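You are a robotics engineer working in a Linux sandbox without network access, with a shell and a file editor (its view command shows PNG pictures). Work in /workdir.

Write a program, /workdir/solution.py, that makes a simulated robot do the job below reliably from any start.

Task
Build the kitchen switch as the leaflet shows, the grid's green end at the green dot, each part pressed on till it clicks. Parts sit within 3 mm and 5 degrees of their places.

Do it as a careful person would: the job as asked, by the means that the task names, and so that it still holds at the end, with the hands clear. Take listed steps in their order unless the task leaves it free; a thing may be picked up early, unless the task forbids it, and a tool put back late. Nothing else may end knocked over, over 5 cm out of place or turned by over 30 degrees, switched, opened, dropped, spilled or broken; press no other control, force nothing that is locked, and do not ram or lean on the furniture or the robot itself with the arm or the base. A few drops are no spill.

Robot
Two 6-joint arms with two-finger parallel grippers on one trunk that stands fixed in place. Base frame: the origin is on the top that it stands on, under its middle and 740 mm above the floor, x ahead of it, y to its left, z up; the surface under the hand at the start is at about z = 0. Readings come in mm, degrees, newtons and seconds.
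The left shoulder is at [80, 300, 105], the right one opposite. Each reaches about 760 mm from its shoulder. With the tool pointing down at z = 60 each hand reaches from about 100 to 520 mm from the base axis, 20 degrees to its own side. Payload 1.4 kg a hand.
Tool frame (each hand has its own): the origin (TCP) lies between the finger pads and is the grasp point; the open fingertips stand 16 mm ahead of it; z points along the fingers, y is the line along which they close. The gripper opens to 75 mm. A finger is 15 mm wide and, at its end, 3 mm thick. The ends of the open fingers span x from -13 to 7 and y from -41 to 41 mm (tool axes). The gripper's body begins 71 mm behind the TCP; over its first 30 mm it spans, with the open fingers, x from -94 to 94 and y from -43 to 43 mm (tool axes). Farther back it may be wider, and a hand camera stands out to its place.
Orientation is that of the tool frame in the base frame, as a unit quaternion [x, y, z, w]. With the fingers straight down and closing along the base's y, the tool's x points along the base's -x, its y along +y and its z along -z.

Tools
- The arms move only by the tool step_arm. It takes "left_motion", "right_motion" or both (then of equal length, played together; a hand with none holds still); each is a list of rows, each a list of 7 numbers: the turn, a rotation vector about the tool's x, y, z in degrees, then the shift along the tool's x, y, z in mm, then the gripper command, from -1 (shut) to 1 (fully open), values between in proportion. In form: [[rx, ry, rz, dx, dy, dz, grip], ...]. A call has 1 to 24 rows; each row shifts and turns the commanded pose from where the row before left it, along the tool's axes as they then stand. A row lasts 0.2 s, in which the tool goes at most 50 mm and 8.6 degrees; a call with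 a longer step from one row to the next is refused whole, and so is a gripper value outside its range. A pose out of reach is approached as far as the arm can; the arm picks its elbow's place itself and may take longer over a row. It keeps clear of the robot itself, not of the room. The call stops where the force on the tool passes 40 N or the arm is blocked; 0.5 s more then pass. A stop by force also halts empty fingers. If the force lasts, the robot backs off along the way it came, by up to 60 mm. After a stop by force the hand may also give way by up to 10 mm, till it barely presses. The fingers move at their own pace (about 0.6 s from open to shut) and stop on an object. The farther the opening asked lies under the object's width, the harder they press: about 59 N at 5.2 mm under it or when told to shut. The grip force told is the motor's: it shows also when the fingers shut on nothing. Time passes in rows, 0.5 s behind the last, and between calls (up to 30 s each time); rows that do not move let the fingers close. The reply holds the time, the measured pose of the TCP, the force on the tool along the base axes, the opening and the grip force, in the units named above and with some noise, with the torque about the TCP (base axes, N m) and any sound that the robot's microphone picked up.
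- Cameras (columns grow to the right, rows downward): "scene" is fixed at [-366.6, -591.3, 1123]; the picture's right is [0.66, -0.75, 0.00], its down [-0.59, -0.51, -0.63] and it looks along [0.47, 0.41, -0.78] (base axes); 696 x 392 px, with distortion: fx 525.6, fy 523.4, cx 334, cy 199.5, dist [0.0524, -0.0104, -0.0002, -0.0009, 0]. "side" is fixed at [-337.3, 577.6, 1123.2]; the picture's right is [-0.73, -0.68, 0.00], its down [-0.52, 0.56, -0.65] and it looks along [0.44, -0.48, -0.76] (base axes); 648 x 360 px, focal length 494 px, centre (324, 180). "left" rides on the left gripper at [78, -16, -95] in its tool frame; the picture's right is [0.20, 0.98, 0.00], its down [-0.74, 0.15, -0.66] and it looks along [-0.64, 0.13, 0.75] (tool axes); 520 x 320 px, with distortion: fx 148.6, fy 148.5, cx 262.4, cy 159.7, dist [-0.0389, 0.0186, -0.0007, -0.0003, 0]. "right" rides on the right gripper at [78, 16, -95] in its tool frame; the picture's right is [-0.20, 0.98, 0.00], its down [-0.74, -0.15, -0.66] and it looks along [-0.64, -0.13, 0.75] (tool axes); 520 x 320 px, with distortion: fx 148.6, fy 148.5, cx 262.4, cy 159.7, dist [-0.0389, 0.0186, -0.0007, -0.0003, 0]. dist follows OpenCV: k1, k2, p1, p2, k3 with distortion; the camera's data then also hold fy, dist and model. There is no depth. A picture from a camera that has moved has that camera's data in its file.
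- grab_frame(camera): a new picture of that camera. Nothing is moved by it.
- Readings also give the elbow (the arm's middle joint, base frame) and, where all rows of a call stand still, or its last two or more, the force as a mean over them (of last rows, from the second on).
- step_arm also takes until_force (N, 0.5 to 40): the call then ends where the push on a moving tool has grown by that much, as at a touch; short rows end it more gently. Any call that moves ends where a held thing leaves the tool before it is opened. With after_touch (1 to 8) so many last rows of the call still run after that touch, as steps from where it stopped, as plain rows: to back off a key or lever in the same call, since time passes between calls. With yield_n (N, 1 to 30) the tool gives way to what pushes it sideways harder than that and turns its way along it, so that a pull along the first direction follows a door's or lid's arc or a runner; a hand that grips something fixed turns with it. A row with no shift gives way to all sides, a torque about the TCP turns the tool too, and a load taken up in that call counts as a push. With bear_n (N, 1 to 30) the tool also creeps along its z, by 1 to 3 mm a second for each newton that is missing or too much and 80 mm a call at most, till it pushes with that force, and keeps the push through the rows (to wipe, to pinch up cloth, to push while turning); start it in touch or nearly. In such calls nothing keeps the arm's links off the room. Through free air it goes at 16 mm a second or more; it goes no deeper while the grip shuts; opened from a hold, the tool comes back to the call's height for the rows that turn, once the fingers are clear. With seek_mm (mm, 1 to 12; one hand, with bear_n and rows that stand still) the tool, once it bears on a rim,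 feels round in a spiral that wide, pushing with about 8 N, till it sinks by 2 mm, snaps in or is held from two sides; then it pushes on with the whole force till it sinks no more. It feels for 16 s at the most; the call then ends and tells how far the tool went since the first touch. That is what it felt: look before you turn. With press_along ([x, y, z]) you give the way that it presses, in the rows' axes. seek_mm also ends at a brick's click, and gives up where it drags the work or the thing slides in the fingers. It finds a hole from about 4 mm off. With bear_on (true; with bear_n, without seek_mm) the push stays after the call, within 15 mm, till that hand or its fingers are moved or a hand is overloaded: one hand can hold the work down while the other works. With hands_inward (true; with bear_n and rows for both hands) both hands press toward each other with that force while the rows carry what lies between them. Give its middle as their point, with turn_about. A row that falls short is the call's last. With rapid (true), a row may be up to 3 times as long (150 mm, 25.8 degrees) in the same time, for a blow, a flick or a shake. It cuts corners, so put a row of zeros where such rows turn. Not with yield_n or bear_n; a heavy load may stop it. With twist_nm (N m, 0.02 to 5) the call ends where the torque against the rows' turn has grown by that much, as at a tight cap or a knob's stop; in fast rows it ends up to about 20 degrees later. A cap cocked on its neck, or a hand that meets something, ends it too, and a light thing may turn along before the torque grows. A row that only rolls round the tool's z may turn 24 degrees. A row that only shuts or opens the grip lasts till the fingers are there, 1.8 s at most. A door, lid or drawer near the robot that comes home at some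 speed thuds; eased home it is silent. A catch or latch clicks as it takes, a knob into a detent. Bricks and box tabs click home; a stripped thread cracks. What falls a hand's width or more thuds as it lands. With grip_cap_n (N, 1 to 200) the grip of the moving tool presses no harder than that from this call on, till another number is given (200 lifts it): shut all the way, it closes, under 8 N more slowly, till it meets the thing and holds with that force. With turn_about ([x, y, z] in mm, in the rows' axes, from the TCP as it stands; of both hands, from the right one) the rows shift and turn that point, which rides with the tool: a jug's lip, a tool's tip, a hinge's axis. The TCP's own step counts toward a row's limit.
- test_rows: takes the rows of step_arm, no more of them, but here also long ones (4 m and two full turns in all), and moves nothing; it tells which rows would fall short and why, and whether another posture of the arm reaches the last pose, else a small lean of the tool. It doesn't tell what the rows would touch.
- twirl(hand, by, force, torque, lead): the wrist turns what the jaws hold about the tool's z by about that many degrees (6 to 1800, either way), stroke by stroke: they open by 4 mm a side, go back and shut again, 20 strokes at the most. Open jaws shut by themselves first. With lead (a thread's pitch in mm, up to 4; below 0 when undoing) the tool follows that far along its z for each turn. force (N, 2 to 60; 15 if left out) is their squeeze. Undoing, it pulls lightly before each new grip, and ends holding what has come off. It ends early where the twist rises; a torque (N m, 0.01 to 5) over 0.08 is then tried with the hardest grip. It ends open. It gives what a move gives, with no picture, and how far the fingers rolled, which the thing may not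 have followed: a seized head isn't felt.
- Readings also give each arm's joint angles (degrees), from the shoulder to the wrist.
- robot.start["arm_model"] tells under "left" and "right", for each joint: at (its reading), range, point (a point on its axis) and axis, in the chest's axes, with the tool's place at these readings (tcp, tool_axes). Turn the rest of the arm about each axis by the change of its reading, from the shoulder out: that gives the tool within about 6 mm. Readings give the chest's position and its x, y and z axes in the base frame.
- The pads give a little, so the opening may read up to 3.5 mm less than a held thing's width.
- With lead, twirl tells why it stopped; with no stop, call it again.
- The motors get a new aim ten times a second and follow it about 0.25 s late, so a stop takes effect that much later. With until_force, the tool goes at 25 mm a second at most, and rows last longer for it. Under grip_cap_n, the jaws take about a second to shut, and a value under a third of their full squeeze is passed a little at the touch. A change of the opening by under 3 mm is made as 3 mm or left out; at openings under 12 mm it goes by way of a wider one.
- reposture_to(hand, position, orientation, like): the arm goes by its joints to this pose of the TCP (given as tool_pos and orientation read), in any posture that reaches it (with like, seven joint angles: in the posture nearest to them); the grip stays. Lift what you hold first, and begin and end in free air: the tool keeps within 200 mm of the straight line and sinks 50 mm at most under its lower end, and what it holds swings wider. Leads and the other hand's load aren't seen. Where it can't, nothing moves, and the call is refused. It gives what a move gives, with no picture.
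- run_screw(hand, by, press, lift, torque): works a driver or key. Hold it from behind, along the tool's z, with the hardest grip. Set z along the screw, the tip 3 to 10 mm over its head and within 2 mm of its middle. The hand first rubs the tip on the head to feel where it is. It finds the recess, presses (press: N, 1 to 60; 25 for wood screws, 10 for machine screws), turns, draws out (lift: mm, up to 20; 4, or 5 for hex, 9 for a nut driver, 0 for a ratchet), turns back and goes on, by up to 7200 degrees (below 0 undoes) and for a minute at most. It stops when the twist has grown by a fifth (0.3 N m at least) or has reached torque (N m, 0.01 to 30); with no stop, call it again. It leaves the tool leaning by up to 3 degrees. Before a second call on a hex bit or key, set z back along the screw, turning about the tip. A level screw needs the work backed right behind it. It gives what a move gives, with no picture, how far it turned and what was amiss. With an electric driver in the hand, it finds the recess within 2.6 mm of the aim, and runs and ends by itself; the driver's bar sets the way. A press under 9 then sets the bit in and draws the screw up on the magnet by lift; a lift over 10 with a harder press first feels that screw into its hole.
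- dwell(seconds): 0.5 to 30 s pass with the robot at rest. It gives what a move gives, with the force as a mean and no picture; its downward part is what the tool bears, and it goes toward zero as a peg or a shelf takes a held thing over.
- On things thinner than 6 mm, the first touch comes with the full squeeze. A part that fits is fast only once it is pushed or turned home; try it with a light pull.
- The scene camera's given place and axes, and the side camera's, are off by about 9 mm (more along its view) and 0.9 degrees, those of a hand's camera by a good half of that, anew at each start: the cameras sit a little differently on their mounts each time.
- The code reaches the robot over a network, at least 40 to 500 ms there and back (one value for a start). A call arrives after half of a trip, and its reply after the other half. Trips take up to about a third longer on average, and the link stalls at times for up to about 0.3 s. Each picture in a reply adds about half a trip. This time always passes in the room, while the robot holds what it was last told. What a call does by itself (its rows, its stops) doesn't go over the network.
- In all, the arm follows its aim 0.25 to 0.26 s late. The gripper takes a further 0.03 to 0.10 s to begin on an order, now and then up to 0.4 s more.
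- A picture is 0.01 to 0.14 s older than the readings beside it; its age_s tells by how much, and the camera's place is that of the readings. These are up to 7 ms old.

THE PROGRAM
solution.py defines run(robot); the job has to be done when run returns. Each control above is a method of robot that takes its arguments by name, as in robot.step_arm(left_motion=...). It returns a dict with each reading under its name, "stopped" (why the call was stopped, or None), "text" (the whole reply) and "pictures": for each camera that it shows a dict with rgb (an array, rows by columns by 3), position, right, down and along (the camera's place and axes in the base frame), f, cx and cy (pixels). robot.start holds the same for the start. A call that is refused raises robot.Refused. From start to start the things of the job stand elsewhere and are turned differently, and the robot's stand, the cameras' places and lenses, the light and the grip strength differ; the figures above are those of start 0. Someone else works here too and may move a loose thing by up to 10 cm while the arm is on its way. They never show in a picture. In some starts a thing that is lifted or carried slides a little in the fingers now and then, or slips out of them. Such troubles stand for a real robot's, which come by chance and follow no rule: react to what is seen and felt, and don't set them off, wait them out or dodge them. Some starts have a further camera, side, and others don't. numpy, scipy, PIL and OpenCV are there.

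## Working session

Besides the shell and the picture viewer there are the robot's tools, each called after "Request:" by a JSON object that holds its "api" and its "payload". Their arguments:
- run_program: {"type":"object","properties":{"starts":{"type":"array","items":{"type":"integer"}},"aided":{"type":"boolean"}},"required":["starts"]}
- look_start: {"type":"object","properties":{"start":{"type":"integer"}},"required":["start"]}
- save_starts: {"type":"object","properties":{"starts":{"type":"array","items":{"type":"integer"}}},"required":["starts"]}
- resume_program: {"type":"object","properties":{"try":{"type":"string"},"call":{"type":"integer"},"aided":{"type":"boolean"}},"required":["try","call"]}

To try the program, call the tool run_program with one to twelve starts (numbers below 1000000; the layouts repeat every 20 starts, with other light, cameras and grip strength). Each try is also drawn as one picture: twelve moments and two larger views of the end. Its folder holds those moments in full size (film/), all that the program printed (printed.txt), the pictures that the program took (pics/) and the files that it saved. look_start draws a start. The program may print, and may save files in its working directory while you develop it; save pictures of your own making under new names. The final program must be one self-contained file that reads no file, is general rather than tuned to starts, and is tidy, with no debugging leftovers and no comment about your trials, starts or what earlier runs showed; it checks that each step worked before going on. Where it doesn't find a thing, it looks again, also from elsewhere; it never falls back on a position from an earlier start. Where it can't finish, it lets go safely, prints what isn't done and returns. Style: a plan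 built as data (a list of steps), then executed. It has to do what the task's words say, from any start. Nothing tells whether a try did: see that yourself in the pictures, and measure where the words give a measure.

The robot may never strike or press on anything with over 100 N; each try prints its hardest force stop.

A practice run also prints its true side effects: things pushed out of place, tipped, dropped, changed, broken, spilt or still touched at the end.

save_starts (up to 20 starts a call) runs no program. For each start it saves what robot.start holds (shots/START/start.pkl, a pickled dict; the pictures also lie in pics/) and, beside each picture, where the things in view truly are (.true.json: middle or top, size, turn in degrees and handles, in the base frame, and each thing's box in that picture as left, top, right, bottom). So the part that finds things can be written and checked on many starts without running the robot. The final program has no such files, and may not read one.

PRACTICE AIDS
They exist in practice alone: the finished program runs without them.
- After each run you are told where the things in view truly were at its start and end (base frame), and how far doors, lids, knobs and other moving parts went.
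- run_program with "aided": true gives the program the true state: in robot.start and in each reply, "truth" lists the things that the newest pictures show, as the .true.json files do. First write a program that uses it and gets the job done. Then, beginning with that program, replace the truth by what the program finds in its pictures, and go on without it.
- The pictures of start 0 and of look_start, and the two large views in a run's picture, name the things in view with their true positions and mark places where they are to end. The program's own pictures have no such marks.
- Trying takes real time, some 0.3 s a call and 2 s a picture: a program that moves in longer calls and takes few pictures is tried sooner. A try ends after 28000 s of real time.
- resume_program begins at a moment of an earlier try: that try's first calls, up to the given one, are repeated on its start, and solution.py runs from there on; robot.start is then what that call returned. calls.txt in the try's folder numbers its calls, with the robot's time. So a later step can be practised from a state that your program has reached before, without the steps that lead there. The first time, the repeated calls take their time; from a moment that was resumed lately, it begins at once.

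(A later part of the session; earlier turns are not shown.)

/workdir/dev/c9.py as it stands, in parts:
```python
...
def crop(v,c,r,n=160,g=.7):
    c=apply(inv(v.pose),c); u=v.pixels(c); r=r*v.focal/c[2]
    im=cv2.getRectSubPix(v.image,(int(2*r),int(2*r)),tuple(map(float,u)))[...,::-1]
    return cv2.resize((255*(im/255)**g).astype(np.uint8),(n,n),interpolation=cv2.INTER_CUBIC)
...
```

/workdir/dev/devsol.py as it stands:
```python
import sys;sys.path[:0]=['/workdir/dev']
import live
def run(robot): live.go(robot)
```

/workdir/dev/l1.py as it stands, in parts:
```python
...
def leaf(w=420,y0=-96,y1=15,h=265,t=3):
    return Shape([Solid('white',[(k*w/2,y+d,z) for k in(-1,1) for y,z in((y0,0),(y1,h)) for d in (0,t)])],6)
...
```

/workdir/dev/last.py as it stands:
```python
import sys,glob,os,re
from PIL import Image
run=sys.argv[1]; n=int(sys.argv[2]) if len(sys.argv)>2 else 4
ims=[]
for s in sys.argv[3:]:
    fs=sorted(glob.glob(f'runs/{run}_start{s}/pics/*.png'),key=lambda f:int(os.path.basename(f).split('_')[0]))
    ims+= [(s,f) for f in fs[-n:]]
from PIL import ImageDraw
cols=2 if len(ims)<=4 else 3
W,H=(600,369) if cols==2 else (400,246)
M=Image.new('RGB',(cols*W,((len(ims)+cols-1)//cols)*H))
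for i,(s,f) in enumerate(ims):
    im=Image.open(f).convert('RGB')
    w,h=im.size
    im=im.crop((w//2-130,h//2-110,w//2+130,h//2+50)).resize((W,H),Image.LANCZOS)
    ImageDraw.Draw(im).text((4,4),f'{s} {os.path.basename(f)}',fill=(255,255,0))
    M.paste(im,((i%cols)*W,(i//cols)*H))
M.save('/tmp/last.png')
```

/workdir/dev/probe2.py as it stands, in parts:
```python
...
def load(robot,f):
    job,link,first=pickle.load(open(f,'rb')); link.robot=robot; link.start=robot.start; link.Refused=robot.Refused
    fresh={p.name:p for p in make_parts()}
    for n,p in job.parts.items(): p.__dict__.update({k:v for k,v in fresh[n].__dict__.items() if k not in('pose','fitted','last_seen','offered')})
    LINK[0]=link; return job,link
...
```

```bash
cd /workdir; cat src/s11_plan.py; sed -n 60,164p src/s1_geo.py
```

```text
from s10_parts import *  # DEV


# ----------------------------------------------------------------------- parts and grasps

FINGERTIPS = np.array([2.4, 0, 15.5])
TIPS_DOWN = DOWNWARD @ shift(*-FINGERTIPS)
PAD = np.array([(x, 0, z) for z in np.arange(15.5, -13, -1.5)
                for x in np.linspace(FINGER_FRONT, finger_back(z), int(24 - z) * 2 // 3 + 1)])
PAD_PRESSURE = np.interp(PAD[:, 2], (-13, 15.5), (0.1, 1))
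SPARES = ((16.5, 0), (10, 0.3), (28, 0.1))

DBG = False  # DEV
Grasp = namedtuple("Grasp", "pose width opening cost")
Tips = namedtuple("Tips", "opening height force")


def side_grasps(width, face, angles, lying=None, places=(0,), cost=0.0, yaw=0):
    """Grasps that pinch a part across its y, on a face (half its length, lowest z, highest z).

    An angle leans the hand from above toward the part's x. The fingertips stay inside the face's
    far edge and, where the hand leans much, above the x given as `lying`. A yaw turns all this.
    """
    half, low, high = face
    tips = np.stack(np.meshgrid(np.arange(1 - half, half - 1, 0.5), [0], np.arange(low - 4, high + 4, 0.5)), axis=-1)
    tips, grasps = np.float32(tips.reshape(-1, 1, 3)), []
    for angle, roll in itertools.product(angles, (0, 180)):
        tool = turn(0, angle, 0) @ turn(0, 0, roll) @ TIPS_DOWN
        x, _, z = np.moveaxis(tips + np.float32(apply(tool, PAD)), -1, 0)
        barred = (z < low + 2 if angle <= 90 else z > high - 2) & (np.abs(x) < half + 2)
        if lying is not None and 20 < angle < 160:
            barred |= x < lying
        pressure = ((np.abs(x) < half) & (z > low) & (z < high)) * np.float32(PAD_PRESSURE)
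        hold = pressure.sum(1)
        merit = hold * (1 - 0.06 * np.abs((x * pressure).sum(1)) / (hold + 0.1)) * ~barred.any(1)
        if merit.max() > 5:
            pose, weak = shift(*tips[merit.argmax(), 0]) @ tool, ramp(merit.max(), 20, 5)
            grasps += [Grasp(turn(0, 0, yaw) @ shift(place, 0, 0) @ pose, width, min(width + spare, FULL_OPENING),
                             cost + weak + 0.004 * abs(place) + unusual)
                       for place in places for spare, unusual in SPARES]
            if DBG: print(width, angle, roll, round(float(merit.max())))  # DEV
    return grasps


class Part(Thing):
    """A part of the switch, how it may lie and be held, and where it belongs on the block.

    `heights` above its seat: where it meets what takes it, under which it is surely in, and under
    which only its catch holds it up. `lies` are the turns in which it may be found, `rests` the
    tilts in which it may be put down on the way, each with a cost, and `tips` the opening, the
    height and the force with which the fingertips press it.
    """

    def __init__(self, name, shape, seat, heights, grasps, lies, rests, tips, hand):
        super().__init__(name, shape)
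        self.seat, self.grasps = seat, grasps
        self.entry, self.depth, self.catch = heights
        self.attitudes = [turn(*vector) for vector in lies]
        self.rests, self.tips, self.hand = rests, tips, hand
        self.offered = self.fitted = False

    def off_seat(self, block, pose):
        """How far the part is off its seat at a pose: sideways, upward and in angle."""
        offsets = [untwist(inv(block.pose @ self.seat @ symmetry) @ pose) for symmetry in self.shape.symmetries]
        x = min(offsets, key=lambda x: abs(x[5]))
        return np.hypot(x[0], x[1]), x[2], np.linalg.norm(x[3:5] if self.shape is KNOB else x[3:])

    def in_place(self, block, pose):
        """Whether at this pose the part stands in what takes it, so that it only has to be pressed."""
        aside, above, angle = self.off_seat(block, pose)
        return aside < 2.5 + 0.1 * above and -4 < above < self.entry - 1 and angle < min(250 / self.shape.radius, 10)


def make_parts():
    """The parts as the leaflet has them; the block's green dot and the grid's green end both lie toward -x."""
    face = (HEAD[0] / 2, 3.3, HEAD_TOP)
    heads = (side_grasps(HEAD[1], face, (0, 15, 25, 35, 42, 50, 58, 66, 76, 87), -7)
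             + side_grasps(HEAD[1], face, (58, 72, 87), 3, cost=0.6)
             + side_grasps(28.1, (10.5, -19, -2.5), (95, 115, 135), -5, cost=0.3)
             + side_grasps(28.1, (10.5, -19, -2.5), (95, 115), 3, cost=0.7)
             + side_grasps(HEAD[0], (HEAD[1] / 2, 0, HEAD_TOP), (25, 40, 55), -8, cost=1.0, yaw=90))
    plate = side_grasps(48.1, (9, 0.3, 8), (0, 20, -20), None, (0, -25, 25))
    shell = side_grasps(58.4, (9, 3, 13.6), (0, 20, -20), None, (0, -25, 25))
    cap = (side_grasps(23.7, (7.2, -1.3, 8.2), (0, 15, 25, 33, 40, 48, 56, 66, 77), -4.5)
           + side_grasps(18.2, (4.9, -12, -1), (115, 135), -4, cost=1.0)
           + side_grasps(14.4, (11.8, -0.3, 8.2), (25, 40, 55), -6, cost=1.0, yaw=90))
    barrel = side_grasps(21.1, (5, 1, 14.6), range(0, 181, 15), -6)
    level, on_head = (0, 0, 0), (180, 0, 0)
    row = [("dimmer", DIMMER, 0), ("black switch", BLACK_SWITCH, 2.5), ("red switch", RED_SWITCH, 2.5),
           ("fuse module", FUSE_MODULE, 0)]
    modules = [Part(name, shape, shift((slot - 1.5) * PITCH, 0, BLOCK_TOP + 8), heights=(24, 19, 10.5), grasps=heads,
                    lies=((0, -87, 0), (76, 0, 0), level, on_head), rests={0: 0.3, 87: 0.2},
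                    tips=Tips(19, HEAD_TOP + rocker, 32), hand="right")
               for slot, (name, shape, rocker) in enumerate(row)]
    on_block, on_module = shift(0, 0, BLOCK_TOP), shift(0, 0, HEAD_TOP)
    grid = Part("grid", GRID, on_block, heights=(5, 3.25, 3), grasps=plate,
                lies=(level,), rests={0: 0.2}, tips=Tips(36, 8, 26), hand="left")
    cover = Part("cover", COVER, on_block, heights=(10, 6.5, 3), grasps=shell,
                 lies=(level,), rests={0: 0.2}, tips=Tips(42, 13.6, 26), hand="left")
    carrier = Part("fuse carrier", CARRIER, modules[3].seat @ on_module, heights=(15, 12, 7), grasps=cap,
                   lies=((0, -77, 0), (77, 0, 0), level, on_head), rests={77: 0.2}, tips=Tips(6, 8.2, 32), hand="right")
    knob = Part("knob", KNOB, modules[0].seat @ on_module, heights=(10, 6.5, 5), grasps=barrel,
                lies=(level, (0, -35, 0), (0, -90, 0)), rests={0: 0.2, 90: 1.5}, tips=Tips(6, 15.6, 32), hand="right")
    return [grid, *modules, cover, carrier, knob]


# ---------------------------------------------------------------------- planning regrasps

MOST_TILT = 68.0

Leg = namedtuple("Leg", "arm start grasp stop final")


def lifted_outline(shape, pose):
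    """A shape's edges as balls without size, a little above the ground."""
    return np.pad(apply(pose, shape.lines[0][::4]) + 7 * UP, ((0, 0), (0, 1)))


class Planner:
    """Finds the cheapest chain of grasps and rests that takes a part to its seat.

    Costs are kept in a table with a row for each pose of the part (where it is, its seat, the rests)
    and a column for each grasp of each arm. The grasp of a held part comes last; unless it is
    `sound`, the part must be put down and taken anew.
    """

    def __init__(self, room, block, part, barred, sound):
        self.room, self.part, self.barred = room, part, barred
        self.obstacles = room.obstacles(but=[part])
        self.holds = [(arm, grasp) for arm in room.arms for grasp in part.grasps]
        holders = [arm for arm in room.arms if arm.held is part]
        self.holds += [(arm, Grasp(inv(arm.grasp), arm.held_width, arm.loose_opening, 0)) for arm in holders]
        hands = {(arm, grasp.opening) for arm, grasp in self.holds}
        self.gauges = {hand: room.gauge(*hand, self.obstacles) for hand in hands}
        starts = [part.pose @ symmetry for symmetry in part.shape.symmetries]
        seats = [block.pose @ part.seat @ symmetry for symmetry in part.shape.symmetries]
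        rests, self.rest_costs = self.rests(block)
        self.poses, self.count = starts + seats + rests, len(starts)
        approaches = np.array([grasp.pose[:3, 2] for _, grasp in self.holds])
        downward = -np.array([pose[2, :3] for pose in self.poses]) @ approaches.T
        tilts = np.degrees(np.arccos(np.clip(downward, -1, 1)))
        self.costs = np.where(tilts < MOST_TILT, 0.5 + 0.3 * (tilts / 45) ** 3, np.inf)
        self.costs[self.count:2 * self.count] += 0.6 * (tilts[self.count:2 * self.count] / 45) ** 2
        self.costs += [0.15 * (arm.name != part.hand) + grasp.cost / 2 for arm, grasp in self.holds]
        if holders:
            self.costs[:self.count] = np.inf
            self.costs[self.count:2 * self.count, -1] += 0 if sound else np.inf
        self.checked, self.standing = np.isinf(self.costs), {}
        if holders:
            self.costs[0, -1] = 0

    def spots(self, block):
        """Level places with room round them, on the block and off it."""
        points = np.stack(np.meshgrid(np.arange(170, 460, 20), np.arange(-500, 501, 20)), axis=-1).reshape(-1, 2)
        reach, ways = self.part.shape.radius, circle(12)[:, :2]
        under, around = [(0, 0), *(ways * reach / 2), *(ways * reach)], [*(ways * (reach + 15)), *(ways * (reach + 40))]
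        heights, tall = (np.array([support_heights(points + offset, self.obstacles) for offset in offsets])
                         for offsets in (under, around))
        cramp = (tall > heights[0] + 4).mean(0) + np.linalg.norm(points - self.part.middle[:2], axis=1) / 1500
        spots = []
        for i in np.argsort(cramp):
            spot = np.array([*points[i], heights[0, i]])
            level = np.ptp(heights[:, i]) < 0.5 and spot[2] < 12
            if level and all(np.linalg.norm(spot - other) > 70 for other in spots):
                spots.append(spot)
        on_block = [(94, 0), (94, 44), (88, 46), (45, 50), (0, 50)] if reach < 40 else []
        mirrored = {(a * x, b * y, BLOCK_TOP) for x, y in on_block for a in (-1, 1) for b in (-1, 1)}
        return spots[:12] + [apply(block.pose, spot) for spot in sorted(mirrored)]

    def rests(self, block):
        poses, costs = [], []
        for spot, (tilt, cost) in itertools.product(self.spots(block), self.part.rests.items()):
            pose = resting(self.part.shape, turn(0, -tilt, 0), 0)
            poses += [shift(*spot) @ yaw @ pose for yaw in yaws(0, 360, 30)]
            costs += [cost + np.linalg.norm(spot[:2] - self.part.middle[:2]) / 3000] * 12
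        return poses, np.array(costs)

    def stands(self, row):
        """Whether the part would have level ground under it and room round it at a rest."""
        if row not in self.standing:
            shape, pose = self.part.shape, self.poses[row]
            corners, middle = apply(pose, shape.corners), apply(pose, shape.middle)
            ground = corners[:, 2].min()
            feet = corners[corners[:, 2] < ground + 1.5]
            feet = feet + 4 * (feet - middle) / np.linalg.norm((feet - middle)[:, :2], axis=1, keepdims=True)
            self.standing[row] = (np.abs(support_heights(feet, self.obstacles) - ground).max() < 0.6
                                  and all(gap_to(lifted_outline(shape, pose), *thing) > 6 for thing in self.obstacles))
        return self.standing[row]

    def extra_cost(self, row, column):
        """What a grasp costs at a pose for being cramped or hard to watch, or for brushing the part on the way down."""
        arm, grasp = self.holds[column]
        at_seat = self.count <= row < 2 * self.count
        if row >= 2 * self.count and not self.stands(row):
            self.costs[row] = np.inf
            return np.inf
        grace = 2.0 * (arm.held is self.part and column == len(self.holds) - 1)
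        tool = shift(0, 0, 0.3 * self.part.entry if at_seat else grace) @ self.poses[row] @ grasp.pose
        joints = arm.joints_for(tool)
        gap, brush, clearance = np.inf, np.inf, self.gauges[arm, grasp.opening]
        if arm.leeway(joints) + grace < 5:
            return np.inf
        if at_seat and arm.leeway(arm.joints_for(shift(0, 0, 0.7 * self.part.entry) @ tool)) + grace < 4:
            return np.inf
        for height in (0, 12, 20, 6, 30, 55):
            raised = arm.raised(joints, height)
            gap = min(gap, clearance(raised) + 0.5 * (height > 0) + grace)
            if height:
                hand = arm.balls(raised, grasp.opening)[0]
                brush = min(brush, gap_to(hand, self.part.shape, tool @ inv(grasp.pose)) + grace)
            if min(gap, brush) < 0.7:
                return np.inf
        wobbles = [way * np.eye(6)[j] for j in (0, 3) for way in (-0.8, 0.8)]
        gap = min(gap + 4, *(clearance(joints + wobble) + 2.5 + grace for wobble in wobbles))
        sight = angle_between((tool @ MOUNTS[arm.side])[:3, 2], -UP)
        tried = sum(other is arm and max(apart(tool, pose)) < 9 for other, pose in self.barred)
        reach = np.linalg.norm((tool[:3, 3] - shoulder(arm.side))[:2])
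        return (0.6 * ramp(gap, 5, 0) + 0.6 * ramp(brush, 3, 0) + 0.3 * ramp(arm.leeway(joints), 10, 5) + 0.5 * tried
                + (0.1 + 0.6 * at_seat) * ramp(sight, 50, 90)
                + 0.4 * ramp(reach, 450, 550) + 0.3 * ramp(reach, 170, 110))

    def cheapest(self, costs):
        """The cost and the (row, column) pairs of the best chain of up to four grasps."""
        starts, seats, rests = np.split(costs, [self.count, 2 * self.count])
        holding, trail, best = starts.min(0), [], (np.inf, [])
        for _ in range(4):
            column = np.argmin(holding + seats.min(0))
            total = holding[column] + seats[:, column].min()
            if total < best[0]:
                chain = [(self.count + seats[:, column].argmin(), column)]
                for lying, before in trail[::-1]:
                    row = np.argmin(lying + rests[:, column])
                    chain += [(2 * self.count + row, column), (2 * self.count + row, np.argmin(before + rests[row]))]
                    column = chain[-1][1]
                best = total, [(starts[:, column].argmin(), column)] + chain[::-1]
            if not len(rests) or best[0] < holding.min() + 1.5:
                break
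            trail.append(((holding + rests).min(1) + self.rest_costs, holding))
            holding = (trail[-1][0][:, None] + rests).min(0)
        return best

    def first_leg(self):
        """The first leg of the best chain; grasps are checked only when they come up in one."""
        best = (np.inf, [])
        for turn_count in itertools.count():
            bound, chain = self.cheapest(self.costs)
            if best[0] <= bound + turn_count / 1500:
                break
            for row, column in sorted(chain):
                if not self.checked[row, column]:
                    extra = self.extra_cost(row, column)
                    self.costs[row, column] += extra
                    self.checked[row, column] = True
                    bound += extra
                    if extra > 0.1:
                        break
            else:
                best = min(best, (bound, chain))
        if not best[1]:
            raise NoWay(f"there is no way to take the {self.part.name}")
        (start, column), (stop, _) = best[1][:2]
        self.best, self.turns = best, turn_count  # DEV
        arm, grasp = self.holds[column]
        return Leg(arm, self.poses[start], grasp, self.poses[stop], stop < 2 * self.count)
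def untwist(pose, about=(0, 0, 0)):
    r = pose[:3, :3]
    sine = np.array([r[2, 1] - r[1, 2], r[0, 2] - r[2, 0], r[1, 0] - r[0, 1]]) / 2
    angle = np.arctan2(np.linalg.norm(sine), (np.trace(r) - 1) / 2)
    vector = sine / np.sinc(angle / np.pi) if angle < 3 else cv2.Rodrigues(r)[0].ravel()
    return np.concatenate([apply(pose, about) - about, np.degrees(vector)])


def apart(a, b, about=(0, 0, 0)):
    """Distance and angle between two poses."""
    x = untwist(inv(a) @ b, about)
    return np.linalg.norm(x[:3]), np.linalg.norm(x[3:])


def bearing(v):
    return np.degrees(np.arctan2(v[1], v[0]))


def angle_between(a, b):
    return np.degrees(np.arccos(np.clip(unit(a) @ unit(b), -1, 1)))


def circle(count):
    """Points all round a level circle of radius one."""
    angles = np.arange(count) * 2 * np.pi / count
    return np.column_stack([np.cos(angles), np.sin(angles), np.zeros(count)])


def spread(*sigmas):
    """The information matrix of independent errors."""
    return np.diag(1 / np.square(np.array(sigmas, float)))


# ----------------------------------------------------------------------------- kinematics

SIDES = {"left": 1, "right": -1}
JOINT_LOW = np.array([-148.0, -88, 25, -88, 2, -118])
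JOINT_HIGH = np.array([173.0, 118, 175, 88, 178, 118])
UPPER_ARM, FOREARM, WRIST = 264.0, (245.0, 0.0, 60.0), 74.0
HAND = shift(166.3, 0, -44) @ turn(0, 90, 0)
LINK_MASSES = ((0.0, (0, 0, 0)), (1.2, (0, 0, 132)), (1.0, (122, 0, 50)),
               (0.45, (60, 0, 50)), (0.4, (35, 0, 0)), (0.7, (86, 0, -6)))


def shoulder(side):
    return np.array([60.0, 300.0 * side, 105.0])


def joint_axes(side):
    return np.array([(0, 0, -side), (0, 1, 0), (0, 1, 0), (0, 1, 0), (0, 0, side), (-side, 0, 0)])


def links(side, q):
    """The frames of the six links."""
    origins = (shoulder(side), (20, 0, 0), (0, 0, UPPER_ARM), FOREARM, (WRIST, 0, 0), (0, 0, 0))
    frames = [np.eye(4)]
    for origin, axis, angle in zip(origins, joint_axes(side), q - np.array([0, 0, 90, 0, 90, 0])):
        step = turn(*axis * angle)
        step[:3, 3] = origin
        frames.append(frames[-1] @ step)
    return np.array(frames[1:])


def forward(side, q):
    return links(side, q)[-1] @ HAND


def inverse(side, tool):
    """The joint angles for a tool pose; NaN where it is out of reach."""
    hand = tool @ inv(HAND)
    wrist = hand[:3, 3] - shoulder(side)
    swing = bearing(wrist)
    r = (turn(0, 0, -swing) @ hand)[:3, :3]
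    pitch, yaw = np.arctan2(-r[2, 0], r[0, 0]), np.arcsin(np.clip(r[1, 0], -1, 1))
    out = np.hypot(*wrist[:2]) - 20 - WRIST * np.cos(pitch)
    up = wrist[2] + WRIST * np.sin(pitch)
    span = np.hypot(out, up)
    cosine = (UPPER_ARM ** 2 + span ** 2 - np.dot(FOREARM, FOREARM)) / (2 * UPPER_ARM * span)
    if abs(cosine) > 1:
        return np.full(6, np.nan)
    lift = np.arctan2(out, up) - np.arccos(cosine)
    fore = (np.arctan2(UPPER_ARM * np.cos(lift) - up, out - UPPER_ARM * np.sin(lift))
            + np.arctan2(FOREARM[2], FOREARM[0]))
    roll = np.arctan2(-r[1, 2], r[1, 1])
    return np.degrees([-side * np.radians(swing), lift, fore - lift + np.pi / 2, pitch - fore,
                       np.pi / 2 + side * yaw, -side * roll])


def joint_room(q):
    """How far the nearest joint is from its limit, or the wrist from coming too near the shoulder's upright axis."""
    lift, fore, pitch = np.radians(np.cumsum(q[1:4]) - (0, 90, 90))
    out = UPPER_ARM * np.sin(lift) + FOREARM[0] * np.cos(fore) + FOREARM[2] * np.sin(fore) + WRIST * np.cos(pitch)
    return np.nan_to_num(np.r_[q - JOINT_LOW, JOINT_HIGH - q, (out - 25) / 3].min(), nan=-99)


def world_axes(side, frames):
    return np.einsum("nij,nj->ni", frames[:, :3, :3], joint_axes(side))


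def gravity_torques(side, q):
    frames = links(side, q)
    masses = np.array([mass for mass, _ in LINK_MASSES])
    centres = np.array([apply(frame, at) for frame, (_, at) in zip(frames, LINK_MASSES)])
    levers = [masses[j:] @ (centres[j:] - frames[j, :3, 3]) for j in range(6)]
    return (world_axes(side, frames) * np.cross(levers, -0.00981 * UP)).sum(1)
```

```bash
cd /workdir; ls shots/0 shots/0/pics | head -30; python3 - <<'EOF'
import json,glob
from PIL import Image, ImageDraw
M=Image.new('RGB',(1200,880))
for s in range(20):
    best=None
    for f in glob.glob(f'shots/{s}/**/*.true.json',recursive=True):
        if 'left' in f or 'right' in f: continue
        d=json.load(open(f))
        L=d if isinstance(d,list) else d.get('things',d)
        for t in L:
            if 'leaflet' in t['name']:
                b=t['box']; a=(b[2]-b[0])*(b[3]-b[1])
                if not best or a>best[0]: best=(a,f,b)
    if best:
        im=Image.open(best[1].replace('.true.json','.png')).crop(best[2]).resize((240,220),Image.LANCZOS)
        ImageDraw.Draw(im).text((2,2),str(s),fill=(255,0,0))
        M.paste(im,(s%5*240,s//5*220))
M.save('/tmp/leaf.png')
EOF
```

```text
shots/0:
pics
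start.pkl

shots/0/pics:
000_left.json
000_left.png
000_left.true.json
000_right.json
000_right.png
000_right.true.json
000_scene.json
000_scene.png
000_scene.true.json
000_side.json
000_side.png
000_side.true.json
```

View /tmp/leaf.png

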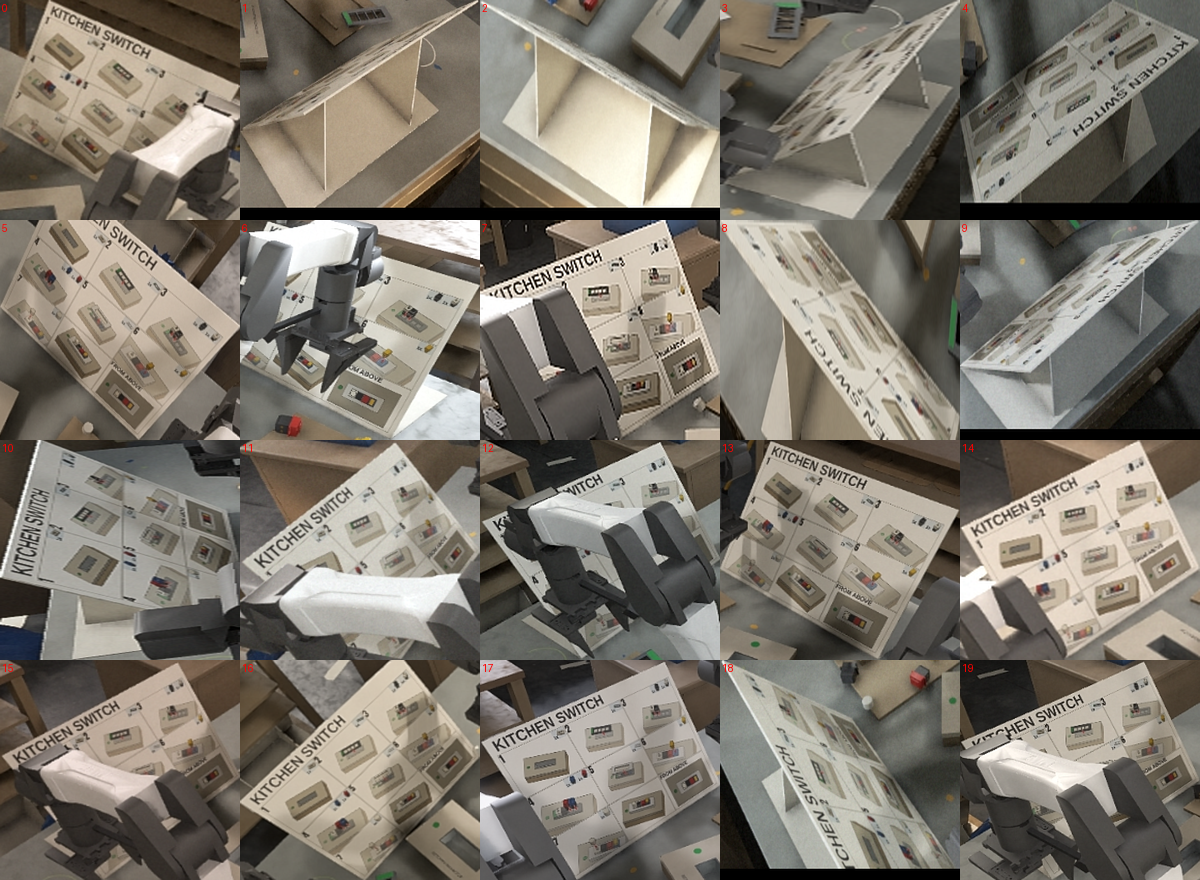

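```bash
cd /workdir; cp dev/devsol.py solution.py; du -sh runs; df -h /workdir | tail -1
```

```text
6.4G	runs
/dev/vda        252G  8.0G   74G  10% /
```

Request:
{"api": "run_program", "payload": {"starts": [53,58,44,47,50,51,52,57], "aided": true}}

```text
start 53: the program ran to its end; ended at 2153 s after 894 calls; force stops 0; side effects: none; picture: runs/038_start53/film.png
truly, at the start (base frame, mm): switch mounting block middle [258.0, 47.0, 23.0], turned -164.0 degrees; switch grid middle [396.0, 324.0, 19.0], turned -96.0 degrees; dimmer module middle [313.0, -242.0, 21.0], turned 28.0 degrees; black switch module middle [237.0, -107.0, 20.0], turned -92.0 degrees; red switch module middle [315.0, -181.0, 20.0], turned -66.0 degrees; fuse module middle [416.0, -294.0, 16.0], turned -87.0 degrees; switch cover plate middle [265.0, 348.0, 16.0], turned -13.0 degrees; fuse carrier middle [240.0, -153.0, 16.0], turned 7.0 degrees; dimmer knob middle [368.0, -68.0, 10.0], turned -171.0 degrees; switch frame board middle [346.0, 330.0, 9.0], turned -96.0 degrees; switch module board middle [320.0, -185.0, 13.0], turned -87.0 degrees; switch leaflet middle [603.0, 123.0, 133.0], turned -91.0 degrees
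truly, at the end (base frame, mm): switch mounting block middle [258.0, 47.0, 23.0], turned -164.0 degrees; switch grid middle [258.0, 47.0, 47.0], turned -164.0 degrees; dimmer module middle [293.0, 57.0, 53.0], turned -164.0 degrees; black switch module middle [270.0, 51.0, 49.0], turned 16.0 degrees; red switch module middle [246.0, 44.0, 49.0], turned 16.0 degrees; fuse module middle [222.0, 37.0, 48.0], turned -165.0 degrees; switch cover plate middle [258.0, 47.0, 52.0], turned -164.0 degrees; dimmer knob middle [293.0, 57.0, 74.0], turned -125.0 degrees; switch frame board middle [344.0, 330.0, 9.0], turned -97.0 degrees; switch module board middle [320.0, -185.0, 13.0], turned -87.0 degrees; switch leaflet middle [603.0, 123.0, 133.0], turned -91.0 degrees
[[ 77.9  45.8  57.5  70.1 127.4  85.7]
 [ 77.9  46.6  57.5  70.1 127.4  85.7]
 [ 77.9  47.6  57.5  70.1 127.4  85.7]
 [ 77.9  48.6  57.5  70.1 127.4  85.7]
 [ 77.9  49.6  57.5  70.1 127.4  85.7]
 [ 77.9  50.4  57.5  70.1 127.4  85.7]
 [ 77.9  50.6  57.5  70.1 127.4  85.7]
 [ 77.9  50.6  57.5  70.1 127.4  85.7]
 [ 77.9  50.6  57.5  70.1 127.4  85.7]] [ 78.14  47.02  58.18  69.97 127.61  86.02] [ 77.79  46.66  58.48  69.91 127.19  85.62]
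fit fuse carrier: the left arm fell short of its path
[[ 78.2  44.7  58.3  69.8 127.7  86.7]
 [ 78.2  45.6  58.3  69.8 127.7  86.7]
 [ 78.2  46.8  58.3  69.8 127.7  86.7]
 [ 78.2  48.   58.3  69.8 127.7  86.7]
 [ 78.2  49.2  58.3  69.8 127.7  86.7]
 [ 78.2  50.   58.3  69.8 127.7  86.7]
 [ 78.2  50.4  58.3  69.8 127.7  86.7]
 [ 78.2  50.4  58.3  69.8 127.7  86.7]
 [ 78.2  50.4  58.3  69.8 127.7  86.7]] [ 78.19  47.17  58.86  69.42 127.54  86.6 ] [ 77.84  46.81  59.16  69.36 127.12  86.21]
fit fuse carrier: the left arm fell short of its path
[[ 77.7  44.3  58.9  69.1 126.8  84.9]
 [ 77.7  45.1  58.9  69.1 126.8  84.9]
 [ 77.7  46.2  58.9  69.1 126.8  84.9]
 [ 77.7  47.4  58.9  69.1 126.8  84.9]
 [ 77.7  48.5  58.9  69.1 126.8  84.9]
 [ 77.7  49.4  58.9  69.1 126.8  84.9]
 [ 77.7  49.7  58.9  69.1 126.8  84.9]
 [ 77.7  49.7  58.9  69.1 126.8  84.9]
 [ 77.7  49.7  58.9  69.1 126.8  84.9]] [ 77.96  46.99  58.93  69.04 126.71  84.89] [ 77.61  46.64  59.23  69.   126.29  84.5 ]
fit fuse carrier: the left arm fell short of its path
cpu 252 calls 894

start 58: the program ran to its end; ended at 1795 s after 645 calls; force stops 1, the hardest at 40 N; side effects: none; picture: runs/038_start58/film.png
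truly, at the start (base frame, mm): switch mounting block middle [236.0, 19.0, 23.0], turned 144.0 degrees; switch grid middle [388.0, 218.0, 19.0], turned 157.0 degrees; dimmer module middle [415.0, -337.0, 19.0], turned -76.0 degrees; black switch module middle [434.0, -262.0, 20.0], turned 46.0 degrees; red switch module middle [319.0, -147.0, 20.0], turned -164.0 degrees; fuse module middle [327.0, -287.0, 20.0], turned 112.0 degrees; switch cover plate middle [243.0, 266.0, 16.0], turned -89.0 degrees; fuse carrier middle [259.0, -181.0, 16.0], turned -26.0 degrees; dimmer knob middle [439.0, -172.0, 17.0], turned 171.0 degrees; switch frame board middle [336.0, 288.0, 9.0], turned -98.0 degrees; switch module board middle [330.0, -230.0, 13.0], turned -90.0 degrees; switch leaflet middle [576.0, 38.0, 133.0], turned -90.0 degrees
truly, at the end (base frame, mm): switch mounting block middle [236.0, 19.0, 23.0], turned 144.0 degrees; switch grid middle [236.0, 19.0, 47.0], turned 144.0 degrees; dimmer module middle [265.0, -2.0, 53.0], turned 144.0 degrees; black switch module middle [246.0, 12.0, 49.0], turned -37.0 degrees; red switch module middle [226.0, 27.0, 49.0], turned -36.0 degrees; fuse module middle [206.0, 41.0, 48.0], turned -37.0 degrees; switch cover plate middle [236.0, 19.0, 52.0], turned -36.0 degrees; fuse carrier middle [206.0, 41.0, 64.0], turned -36.0 degrees; dimmer knob middle [265.0, -2.0, 74.0], turned 52.0 degrees; switch frame board middle [336.0, 288.0, 9.0], turned -98.0 degrees; switch module board middle [330.0, -230.0, 13.0], turned -90.0 degrees
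cpu 192 calls 645

start 44: the program ran to its end; ended at 1601 s after 663 calls; force stops 1, the hardest at 43 N; side effects: none; picture: runs/038_start44/film.png
truly, at the start (base frame, mm): switch mounting block middle [230.0, 36.0, 23.0], turned 5.0 degrees; switch grid middle [394.0, 260.0, 14.0], turned -96.0 degrees; dimmer module middle [236.0, -208.0, 21.0], turned 144.0 degrees; black switch module middle [425.0, -105.0, 20.0], turned 150.0 degrees; red switch module middle [373.0, -278.0, 17.0], turned -78.0 degrees; fuse module middle [263.0, -112.0, 20.0], turned 0.0 degrees; switch cover plate middle [270.0, 403.0, 16.0], turned 121.0 degrees; fuse carrier middle [393.0, -165.0, 16.0], turned 77.0 degrees; dimmer knob middle [439.0, -204.0, 17.0], turned 83.0 degrees; switch frame board middle [340.0, 356.0, 9.0], turned -88.0 degrees; switch module board middle [335.0, -168.0, 13.0], turned -86.0 degrees; switch leaflet middle [586.0, 52.0, 133.0], turned -93.0 degrees
truly, at the end (base frame, mm): switch mounting block middle [230.0, 36.0, 23.0], turned 5.0 degrees; switch grid middle [230.0, 36.0, 47.0], turned 5.0 degrees; dimmer module middle [193.0, 32.0, 53.0], turned -174.0 degrees; black switch module middle [218.0, 35.0, 49.0], turned -175.0 degrees; red switch module middle [242.0, 37.0, 49.0], turned -175.0 degrees; fuse module middle [267.0, 39.0, 48.0], turned -175.0 degrees; switch cover plate middle [230.0, 36.0, 52.0], turned 5.0 degrees; fuse carrier middle [267.0, 39.0, 64.0], turned -175.0 degrees; dimmer knob middle [193.0, 32.0, 74.0], turned -8.0 degrees; switch frame board middle [340.0, 356.0, 9.0], turned -88.0 degrees; switch module board middle [335.0, -168.0, 13.0], turned -86.0 degrees; switch leaflet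 middle [586.0, 52.0, 133.0], turned -93.0 degrees
cpu 182 calls 663

start 47: the program ran to its end; ended at 1680 s after 670 calls; force stops 0; side effects: none; picture: runs/038_start47/film.png
truly, at the start (base frame, mm): switch mounting block middle [248.0, -32.0, 23.0], turned -45.0 degrees; switch grid middle [384.0, 277.0, 18.0], turned -131.0 degrees; dimmer module middle [420.0, -318.0, 21.0], turned -110.0 degrees; black switch module middle [279.0, -238.0, 20.0], turned -161.0 degrees; red switch module middle [347.0, -390.0, 17.0], turned -81.0 degrees; fuse module middle [337.0, -233.0, 20.0], turned 28.0 degrees; switch cover plate middle [235.0, 304.0, 16.0], turned 122.0 degrees; fuse carrier middle [394.0, -239.0, 16.0], turned 48.0 degrees; dimmer knob middle [444.0, -171.0, 12.0], turned -106.0 degrees; switch module board middle [330.0, -280.0, 13.0], turned -90.0 degrees; switch frame board middle [333.0, 242.0, 9.0], turned -103.0 degrees; switch leaflet middle [591.0, -80.0, 133.0], turned -90.0 degrees
truly, at the end (base frame, mm): switch mounting block middle [248.0, -32.0, 23.0], turned -45.0 degrees; switch grid middle [248.0, -32.0, 47.0], turned -45.0 degrees; dimmer module middle [222.0, -6.0, 53.0], turned 135.0 degrees; black switch module middle [239.0, -23.0, 49.0], turned -46.0 degrees; red switch module middle [257.0, -41.0, 49.0], turned -45.0 degrees; fuse module middle [274.0, -58.0, 48.0], turned -46.0 degrees; switch cover plate middle [248.0, -32.0, 52.0], turned 135.0 degrees; fuse carrier middle [274.0, -58.0, 64.0], turned -46.0 degrees; dimmer knob middle [222.0, -6.0, 75.0], turned -130.0 degrees; switch module board middle [330.0, -280.0, 13.0], turned -90.0 degrees; switch frame board middle [333.0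, 242.0, 9.0], turned -103.0 degrees; switch leaflet middle [591.0, -80.0, 133.0], turned -90.0 degrees
cpu 189 calls 670

start 50: the program ran to its end; ended at 2154 s after 796 calls; force stops 0; side effects: none; picture: runs/038_start50/film.png
truly, at the start (base frame, mm): switch mounting block middle [346.0, -74.0, 23.0], turned 38.0 degrees; switch grid middle [387.0, 172.0, 17.0], turned -79.0 degrees; dimmer module middle [384.0, -428.0, 18.0], turned -88.0 degrees; black switch module middle [327.0, -313.0, 20.0], turned 118.0 degrees; red switch module middle [278.0, -239.0, 20.0], turned 131.0 degrees; fuse module middle [251.0, -411.0, 20.0], turned -127.0 degrees; switch cover plate middle [252.0, 264.0, 16.0], turned -39.0 degrees; fuse carrier middle [401.0, -302.0, 16.0], turned 177.0 degrees; dimmer knob middle [336.0, -231.0, 17.0], turned -54.0 degrees; switch module board middle [346.0, -324.0, 13.0], turned -82.0 degrees; switch frame board middle [318.0, 207.0, 9.0], turned -96.0 degrees; switch leaflet middle [590.0, -80.0, 133.0], turned -90.0 degrees
truly, at the end (base frame, mm): switch mounting block middle [346.0, -74.0, 23.0], turned 38.0 degrees; switch grid middle [346.0, -74.0, 47.0], turned 38.0 degrees; dimmer module middle [317.0, -97.0, 53.0], turned -142.0 degrees; black switch module middle [336.0, -82.0, 49.0], turned -142.0 degrees; red switch module middle [356.0, -66.0, 49.0], turned -141.0 degrees; fuse module middle [375.0, -51.0, 48.0], turned 38.0 degrees; switch cover plate middle [346.0, -74.0, 52.0], turned 38.0 degrees; fuse carrier middle [375.0, -52.0, 64.0], turned -141.0 degrees; dimmer knob middle [317.0, -97.0, 74.0], turned -148.0 degrees; switch module board middle [346.0, -324.0, 13.0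], turned -82.0 degrees; switch frame board middle [318.0, 207.0, 9.0], turned -96.0 degrees; switch leaflet middle [590.0, -80.0, 133.0], turned -90.0 degrees
fit cover: the cover isn't seen where it should be
cpu 224 calls 796

start 51: the program ran to its end; ended at 1699 s after 680 calls; force stops 0; side effects: none; picture: runs/038_start51/film.png
truly, at the start (base frame, mm): switch mounting block middle [251.0, -36.0, 23.0], turned -13.0 degrees; switch grid middle [402.0, 144.0, 18.0], turned 77.0 degrees; dimmer module middle [304.0, -220.0, 21.0], turned -163.0 degrees; black switch module middle [309.0, -388.0, 20.0], turned 125.0 degrees; red switch module middle [227.0, -322.0, 20.0], turned 179.0 degrees; fuse module middle [391.0, -305.0, 20.0], turned -44.0 degrees; switch cover plate middle [261.0, 239.0, 16.0], turned -32.0 degrees; fuse carrier middle [438.0, -249.0, 16.0], turned -87.0 degrees; dimmer knob middle [327.0, -288.0, 17.0], turned -134.0 degrees; switch module board middle [336.0, -303.0, 13.0], turned -94.0 degrees; switch frame board middle [339.0, 220.0, 9.0], turned -107.0 degrees; switch leaflet middle [594.0, -29.0, 133.0], turned -91.0 degrees
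truly, at the end (base frame, mm): switch mounting block middle [251.0, -36.0, 23.0], turned -13.0 degrees; switch grid middle [251.0, -36.0, 47.0], turned 167.0 degrees; dimmer module middle [287.0, -44.0, 53.0], turned 167.0 degrees; black switch module middle [263.0, -39.0, 49.0], turned 167.0 degrees; red switch module middle [239.0, -34.0, 49.0], turned 168.0 degrees; fuse module middle [215.0, -28.0, 48.0], turned 167.0 degrees; switch cover plate middle [251.0, -36.0, 52.0], turned -13.0 degrees; fuse carrier middle [215.0, -28.0, 64.0], turned 167.0 degrees; dimmer knob middle [287.0, -44.0, 75.0], turned -79.0 degrees; switch module board middle [336.0, -303.0, 13.0], turned -94.0 degrees; switch frame board middle [339.0, 220.0, 9.0], turned -107.0 degrees
cpu 206 calls 680

start 52: the program ran to its end; ended at 1702 s after 693 calls; force stops 0; side effects: none; picture: runs/038_start52/film.png
truly, at the start (base frame, mm): switch mounting block middle [258.0, 59.0, 23.0], turned -79.0 degrees; switch grid middle [381.0, 284.0, 18.0], turned 79.0 degrees; dimmer module middle [334.0, -195.0, 21.0], turned -156.0 degrees; black switch module middle [425.0, -175.0, 20.0], turned -88.0 degrees; red switch module middle [308.0, -124.0, 20.0], turned 169.0 degrees; fuse module middle [249.0, -175.0, 20.0], turned 43.0 degrees; switch cover plate middle [237.0, 378.0, 16.0], turned 84.0 degrees; fuse carrier middle [379.0, -111.0, 16.0], turned 170.0 degrees; dimmer knob middle [320.0, -298.0, 10.0], turned 45.0 degrees; switch frame board middle [320.0, 331.0, 9.0], turned -92.0 degrees; switch module board middle [330.0, -180.0, 13.0], turned -90.0 degrees; switch leaflet middle [600.0, 99.0, 133.0], turned -88.0 degrees
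truly, at the end (base frame, mm): switch mounting block middle [258.0, 59.0, 23.0], turned -79.0 degrees; switch grid middle [258.0, 59.0, 47.0], turned -79.0 degrees; dimmer module middle [251.0, 95.0, 53.0], turned -79.0 degrees; black switch module middle [255.0, 71.0, 49.0], turned 102.0 degrees; red switch module middle [260.0, 47.0, 49.0], turned -80.0 degrees; fuse module middle [264.0, 23.0, 48.0], turned -79.0 degrees; switch cover plate middle [258.0, 59.0, 52.0], turned -79.0 degrees; fuse carrier middle [265.0, 23.0, 64.0], turned -80.0 degrees; dimmer knob middle [251.0, 95.0, 75.0], turned 154.0 degrees; switch frame board middle [320.0, 331.0, 9.0], turned -92.0 degrees; switch module board middle [330.0, -180.0, 13.0], turned -90.0 degrees; switch leaflet middle [600.0, 99.0, 133.0], turned -88.0 degrees
cpu 245 calls 693

start 57: the program ran to its end; ended at 1575 s after 636 calls; force stops 1, the hardest at 40 N; side effects: none; picture: runs/038_start57/film.png
truly, at the start (base frame, mm): switch mounting block middle [246.0, -31.0, 23.0], turned 164.0 degrees; switch grid middle [387.0, 178.0, 17.0], turned -48.0 degrees; dimmer module middle [316.0, -301.0, 21.0], turned 16.0 degrees; black switch module middle [255.0, -334.0, 29.0], turned -88.0 degrees; red switch module middle [316.0, -240.0, 20.0], turned -48.0 degrees; fuse module middle [417.0, -236.0, 20.0], turned -91.0 degrees; switch cover plate middle [221.0, 216.0, 16.0], turned 123.0 degrees; fuse carrier middle [339.0, -365.0, 16.0], turned -135.0 degrees; dimmer knob middle [242.0, -272.0, 17.0], turned -140.0 degrees; switch module board middle [313.0, -272.0, 13.0], turned -88.0 degrees; switch frame board middle [311.0, 223.0, 9.0], turned -89.0 degrees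; switch leaflet middle [581.0, -57.0, 133.0], turned -86.0 degrees
truly, at the end (base frame, mm): switch mounting block middle [246.0, -31.0, 23.0], turned 164.0 degrees; switch grid middle [246.0, -31.0, 47.0], turned 164.0 degrees; dimmer module middle [281.0, -41.0, 53.0], turned 165.0 degrees; black switch module middle [258.0, -34.0, 49.0], turned -16.0 degrees; red switch module middle [234.0, -28.0, 49.0], turned -16.0 degrees; fuse module middle [210.0, -21.0, 48.0], turned -16.0 degrees; switch cover plate middle [246.0, -31.0, 52.0], turned 165.0 degrees; fuse carrier middle [210.0, -21.0, 64.0], turned 165.0 degrees; dimmer knob middle [281.0, -41.0, 74.0], turned 129.0 degrees; switch module board middle [315.0, -273.0, 13.0], turned -88.0 degrees; switch frame board middle [311.0, 223.0, 9.0], turned -89.0 degrees; switch leaflet middle [581.0, -57.0, 133.0], turned -86.0 degrees
cpu 178 calls 636
```

```bash
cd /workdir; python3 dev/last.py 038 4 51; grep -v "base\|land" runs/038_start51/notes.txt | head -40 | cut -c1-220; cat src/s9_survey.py
```

```text
   0 STEP survey table
  87 board 0.2764256467015864
 136 board 0.29058724339579634
 136 leaflet 0.6827855442904998
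 136   recognised grid 0.20 (array([393.61, 148.23,  24.7 ]), 7)
 136   recognised cover 0.46 (array([261.46, 239.73,  17.11]), 1)
 136   recognised dimmer 0.35 (array([ 304.24, -219.32,   21.49]), 85)
 136   recognised black switch 0.35 (array([ 309.82, -387.69,   21.25]), 86)
 136   recognised red switch 0.39 (array([ 227.94, -322.13,   20.37]), 90)
 136   recognised fuse module 0.24 (array([ 391.6 , -304.37,   21.49]), 88)
 136   recognised fuse carrier 0.33 (array([ 438.37, -248.52,   17.26]), 79)
 136   recognised knob 0.63 (array([ 327.3 , -288.14,   17.79]), 2)
 136 WORLD [-0.59  0.14 -0.45] (array([-0.01,  0.21,  0.73,  0.18, -0.16, -0.  ]), array([ 0.04,  0.27, -1.28,  1.2 , -0.05,  1.44])) (array([ 0.04, -0.19,  1.31, -0.22, -0.17, -0.  ]), array([-0.1 ,  0.58, -1.01,  2.97,
 136 STEP fit grid
 145   refind board 0.16 [ 0.33 -0.14  0.02 -0.01  0.18 -0.18]
 145   recognised grid 0.37 (array([402.79, 144.3 ,  18.37]), 15)
 145   HOME? grid 0.37 235.8 -28.1 90.3 False 0
 145   plan 1.52 l+14(z5 o75) l+0(z40 o75)
 148    spot 0.34 0.99 [ 0.56  0.98 -0.46  0.08  0.25 -0.05]
 152    descend [ 0.1  -0.15 -0.06  0.11  0.04  0.03] lead [ 0.08  0.04  0.08 -0.05  0.08 -0.01] relax [0. 0. 0. 0. 0. 0.] 0.16
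 153    spot 0.31 0.99 [ 0.3   0.63 -0.3  -0.25  0.09 -0.16]
 153    miss [-0.08 -0.15  1.43]
 154    opening 46.9 48.1
 156    slip? 0.26 [-0.38 -0.26  0.02  0.28  0.6  -0.19]
 156    grasp 0.26 0.91 [-0.31 -0.23  0.13  0.25  0.63 -0.2 ] 46.9
 156    true-est(tool) [-0.26  0.7   0.72] in tool [-1.09  0.93 18.27] down [-0.    0.14  0.99]
 156   plan 0.50 l+8(z48 o75) l+0(z40 o75)
 158    slip? 0.31 [-0.35 -0.27 -0.42  0.25  0.   -0.2 ]
 158    grasp 0.31 0.91 [-0.21 -0.24 -0.19  0.29  0.04 -0.2 ] 46.9
 158    true-est(tool) [-0.35  0.38 -0.94] in tool [-1.07  0.62 16.93] down [0.04 0.04 1.  ]
 158    block 0.65 [-0.08  0.27 -0.06 -0.1   0.05  0.12]
 160    peck 0.0 0.0 [ 0.15  0.16  0.06 -0.51 -0.57  0.12] lead [ 0.12  1.51 -0.    0.21  0.1   0.01]
 166    block 0.48 [ 0.46  0.48  0.04  0.15 -0.01 -0.07]
 166    stands 0.44 0.93 [-0.57  0.01  0.42  0.27  0.08  0.47]
 167    touch [-0.1   0.36 -1.15  0.11  0.21 -0.12] lead [ 0.12  1.54  0.04 -0.09  0.04  0.04]
 168     push 8 [253.14 -36.13  68.73] [-0.8  1.9  8.1]
 169     push 14 [253.11 -35.96  67.61] [ 0.   1.2 15.3]
 170    >> heard: snap
 171    pressed [-0.07 -0.03 -0.08 -0.03  0.25 -0.04]
 182   refind block 0.44 [-0.   -0.72  0.04 -0.43 -0.02  0.  ]
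from s8_calib import *  # DEV


# --------------------------------------------------------------------------------- survey

LOOSE = spread(15, 15, 15, 4, 4, 4)
STANDING = spread(15, 15, 0.5, 0.2, 0.2, 3)
BOARDS = {"left": FRAME_BOARD, "right": MODULE_BOARD}


def yaws(first, last, step):
    return [turn(0, 0, yaw) for yaw in np.arange(first, last, step)]


def stood(pose):
    """The nearest pose that stands flat on the table."""
    return shift(*pose[:2, 3], 0) @ turn(0, 0, bearing(pose[:, 0]))


def fixed_view(picture):
    pose = shift(*picture["position"])
    left, _, right = np.linalg.svd(np.column_stack([picture["right"], picture["down"], picture["along"]]))
    pose[:3, :3] = left @ right
    return View(picture, pose)


class Survey:
    """Finds what stands fast on the table and calibrates the arms on it."""

    def __init__(self, robot, room):
        self.robot, self.room, self.calibration = robot, room, Calibration(room.arms)
        self.block, self.boards, self.overviews = Thing("block", BLOCK), {}, {}

    def fixed_views(self):
        names = [name for name in self.robot.start["pictures"] if name not in SIDES]
        return [fixed_view(self.robot.grab_frame(camera=name)["pictures"][name]) for name in names]

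    def scan(self, arm, ahead):
        """Looks down along the arm's half of the table."""
        spots = [shift(ahead, y * arm.side, 140) for y in (400, 250, 100)]
        tools = [spot @ turn(0, 0, bearing(spot[:3, 3] - shoulder(arm.side)) / 2) @ DOWNWARD for spot in spots]
        views = self.room.tour(arm, [arm.joints_for(tool) for tool in tools])
        self.room.park(arm)
        return views

    def find_block(self):
        """The block is where two views agree that it is."""
        self.fixed = self.fixed_views()
        sightings, pending = [], list(self.fixed)
        for ahead, arm in itertools.product((290, 230, 330), self.room.arms):
            pending += self.scan(arm, ahead)[:0:-1]
            while pending:
                view = pending.pop(0)
                for score, pose in Evidence([view], (60, -300), (520, 300), 3).search(BLOCK, yaws(0, 360, 6), 3):
                    fit = Fit(BLOCK, pose, [view], LOOSE, WIDE if isinstance(view, HandView) else NEAR)
                    if fit.score > 0.25 and score > 0.35:
                        sightings.append((score + fit.score, view, stood(fit.pose)))
                for _, first, pose in sorted(sightings, key=lambda sighting: -sighting[0])[:2]:
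                    if any(other is not first and BLOCK.mismatch(pose, place) < 50 for _, other, place in sightings):
                        self.block.pose = pose
                        self.calibration.add_mark(self.block)
                        self.room.things.append(self.block)
                        return
        raise Trouble("the block wasn't found")

    def calibrate(self, arm):
        """Views the block from all round, with the fingers at two openings."""
        calibration = self.calibration
        postures = self.room.viewpoints(arm, self.block.middle + 22 * UP, (160, 250), 12, 34)
        wide = self.room.tour(arm, postures[:-3])
        arm.set_opening(40)
        narrow = self.room.tour(arm, postures[-3:])
        arm.set_opening(FULL_OPENING)
        if (len(wide) < 5 or not narrow or calibration.learn(wide + narrow, self.block) < 0.6
                or not calibration.sight_fingers(wide)):
            calibration.forget(arm)
            raise Trouble(f"the {arm.name} arm's views of the block don't agree")
        calibration.sight_fingers(narrow)
        calibration.solve()

    def overview(self, arm, middle):
        return self.room.tour(arm, self.room.viewpoints(arm, middle, (190, 230), 9, 12, 85))

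    def find_board(self, arm):
        """Finds the arm's board, which also calibrates the arm where the parts lie."""
        views, others = self.overview(arm, np.array([310.0, 290 * arm.side, 15])), [(BLOCK, self.block.pose)]
        shape, middle = BOARDS[arm.name], np.array([330, 300 * arm.side])
        found = Evidence(views, middle - 270, middle + 270, 3).search(shape, yaws(-135, -44, 3), 3)
        fit = best_of(Fit(shape, pose, views, STANDING, NEAR, others, slack=VIEW_SLACK / 25) for _, pose in found)
        if fit.score < 0.12:
            raise Trouble(f"the {arm.name} board wasn't found")
        board = self.boards[arm] = Thing("board", shape, stood(fit.pose))
        self.room.things.append(board)
        self.calibration.add_mark(board, 3)
        self.calibration.learn(views, board, others)
        self.calibration.learn(views, self.block)
        arm.wood = np.median(np.vstack([seen_colours(view, shape, board.pose, others)[0] for view in views]), axis=0)
        for view in views:
            view.place()
        self.overviews[arm] = views
        self.room.park(arm)
        note("board", fit.score)  # DEV

    def find_leaflet(self):
        """Seen roughly by a fixed camera, then fitted in the hands' views."""
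        guesses = [pose for view in self.fixed
                   for _, pose in Evidence([view], (330, -560), (800, 560), 5).search(LEAFLET, yaws(-120, -59, 3), 2)]
        views = sorted(self.calibration.views, key=lambda view: -Match(view, LEAFLET, guesses[0], 3).share)[:8]
        guesses += [guess @ shift(x, y, 0) for guess in guesses for x, y in ((20, 0), (-20, 0), (0, 15), (0, -15))]
        fit = best_of(Fit(LEAFLET, guess, views, STANDING, WIDE[:-1], slack=VIEW_SLACK / 4) for guess in guesses)
        note("leaflet", fit.score)  # DEV
        if fit.score < 0.15:
            self.fixed = self.fixed_views()
            raise Trouble("the leaflet wasn't found")
        self.room.things.append(Thing("leaflet", LEAFLET, stood(fit.pose)))
```

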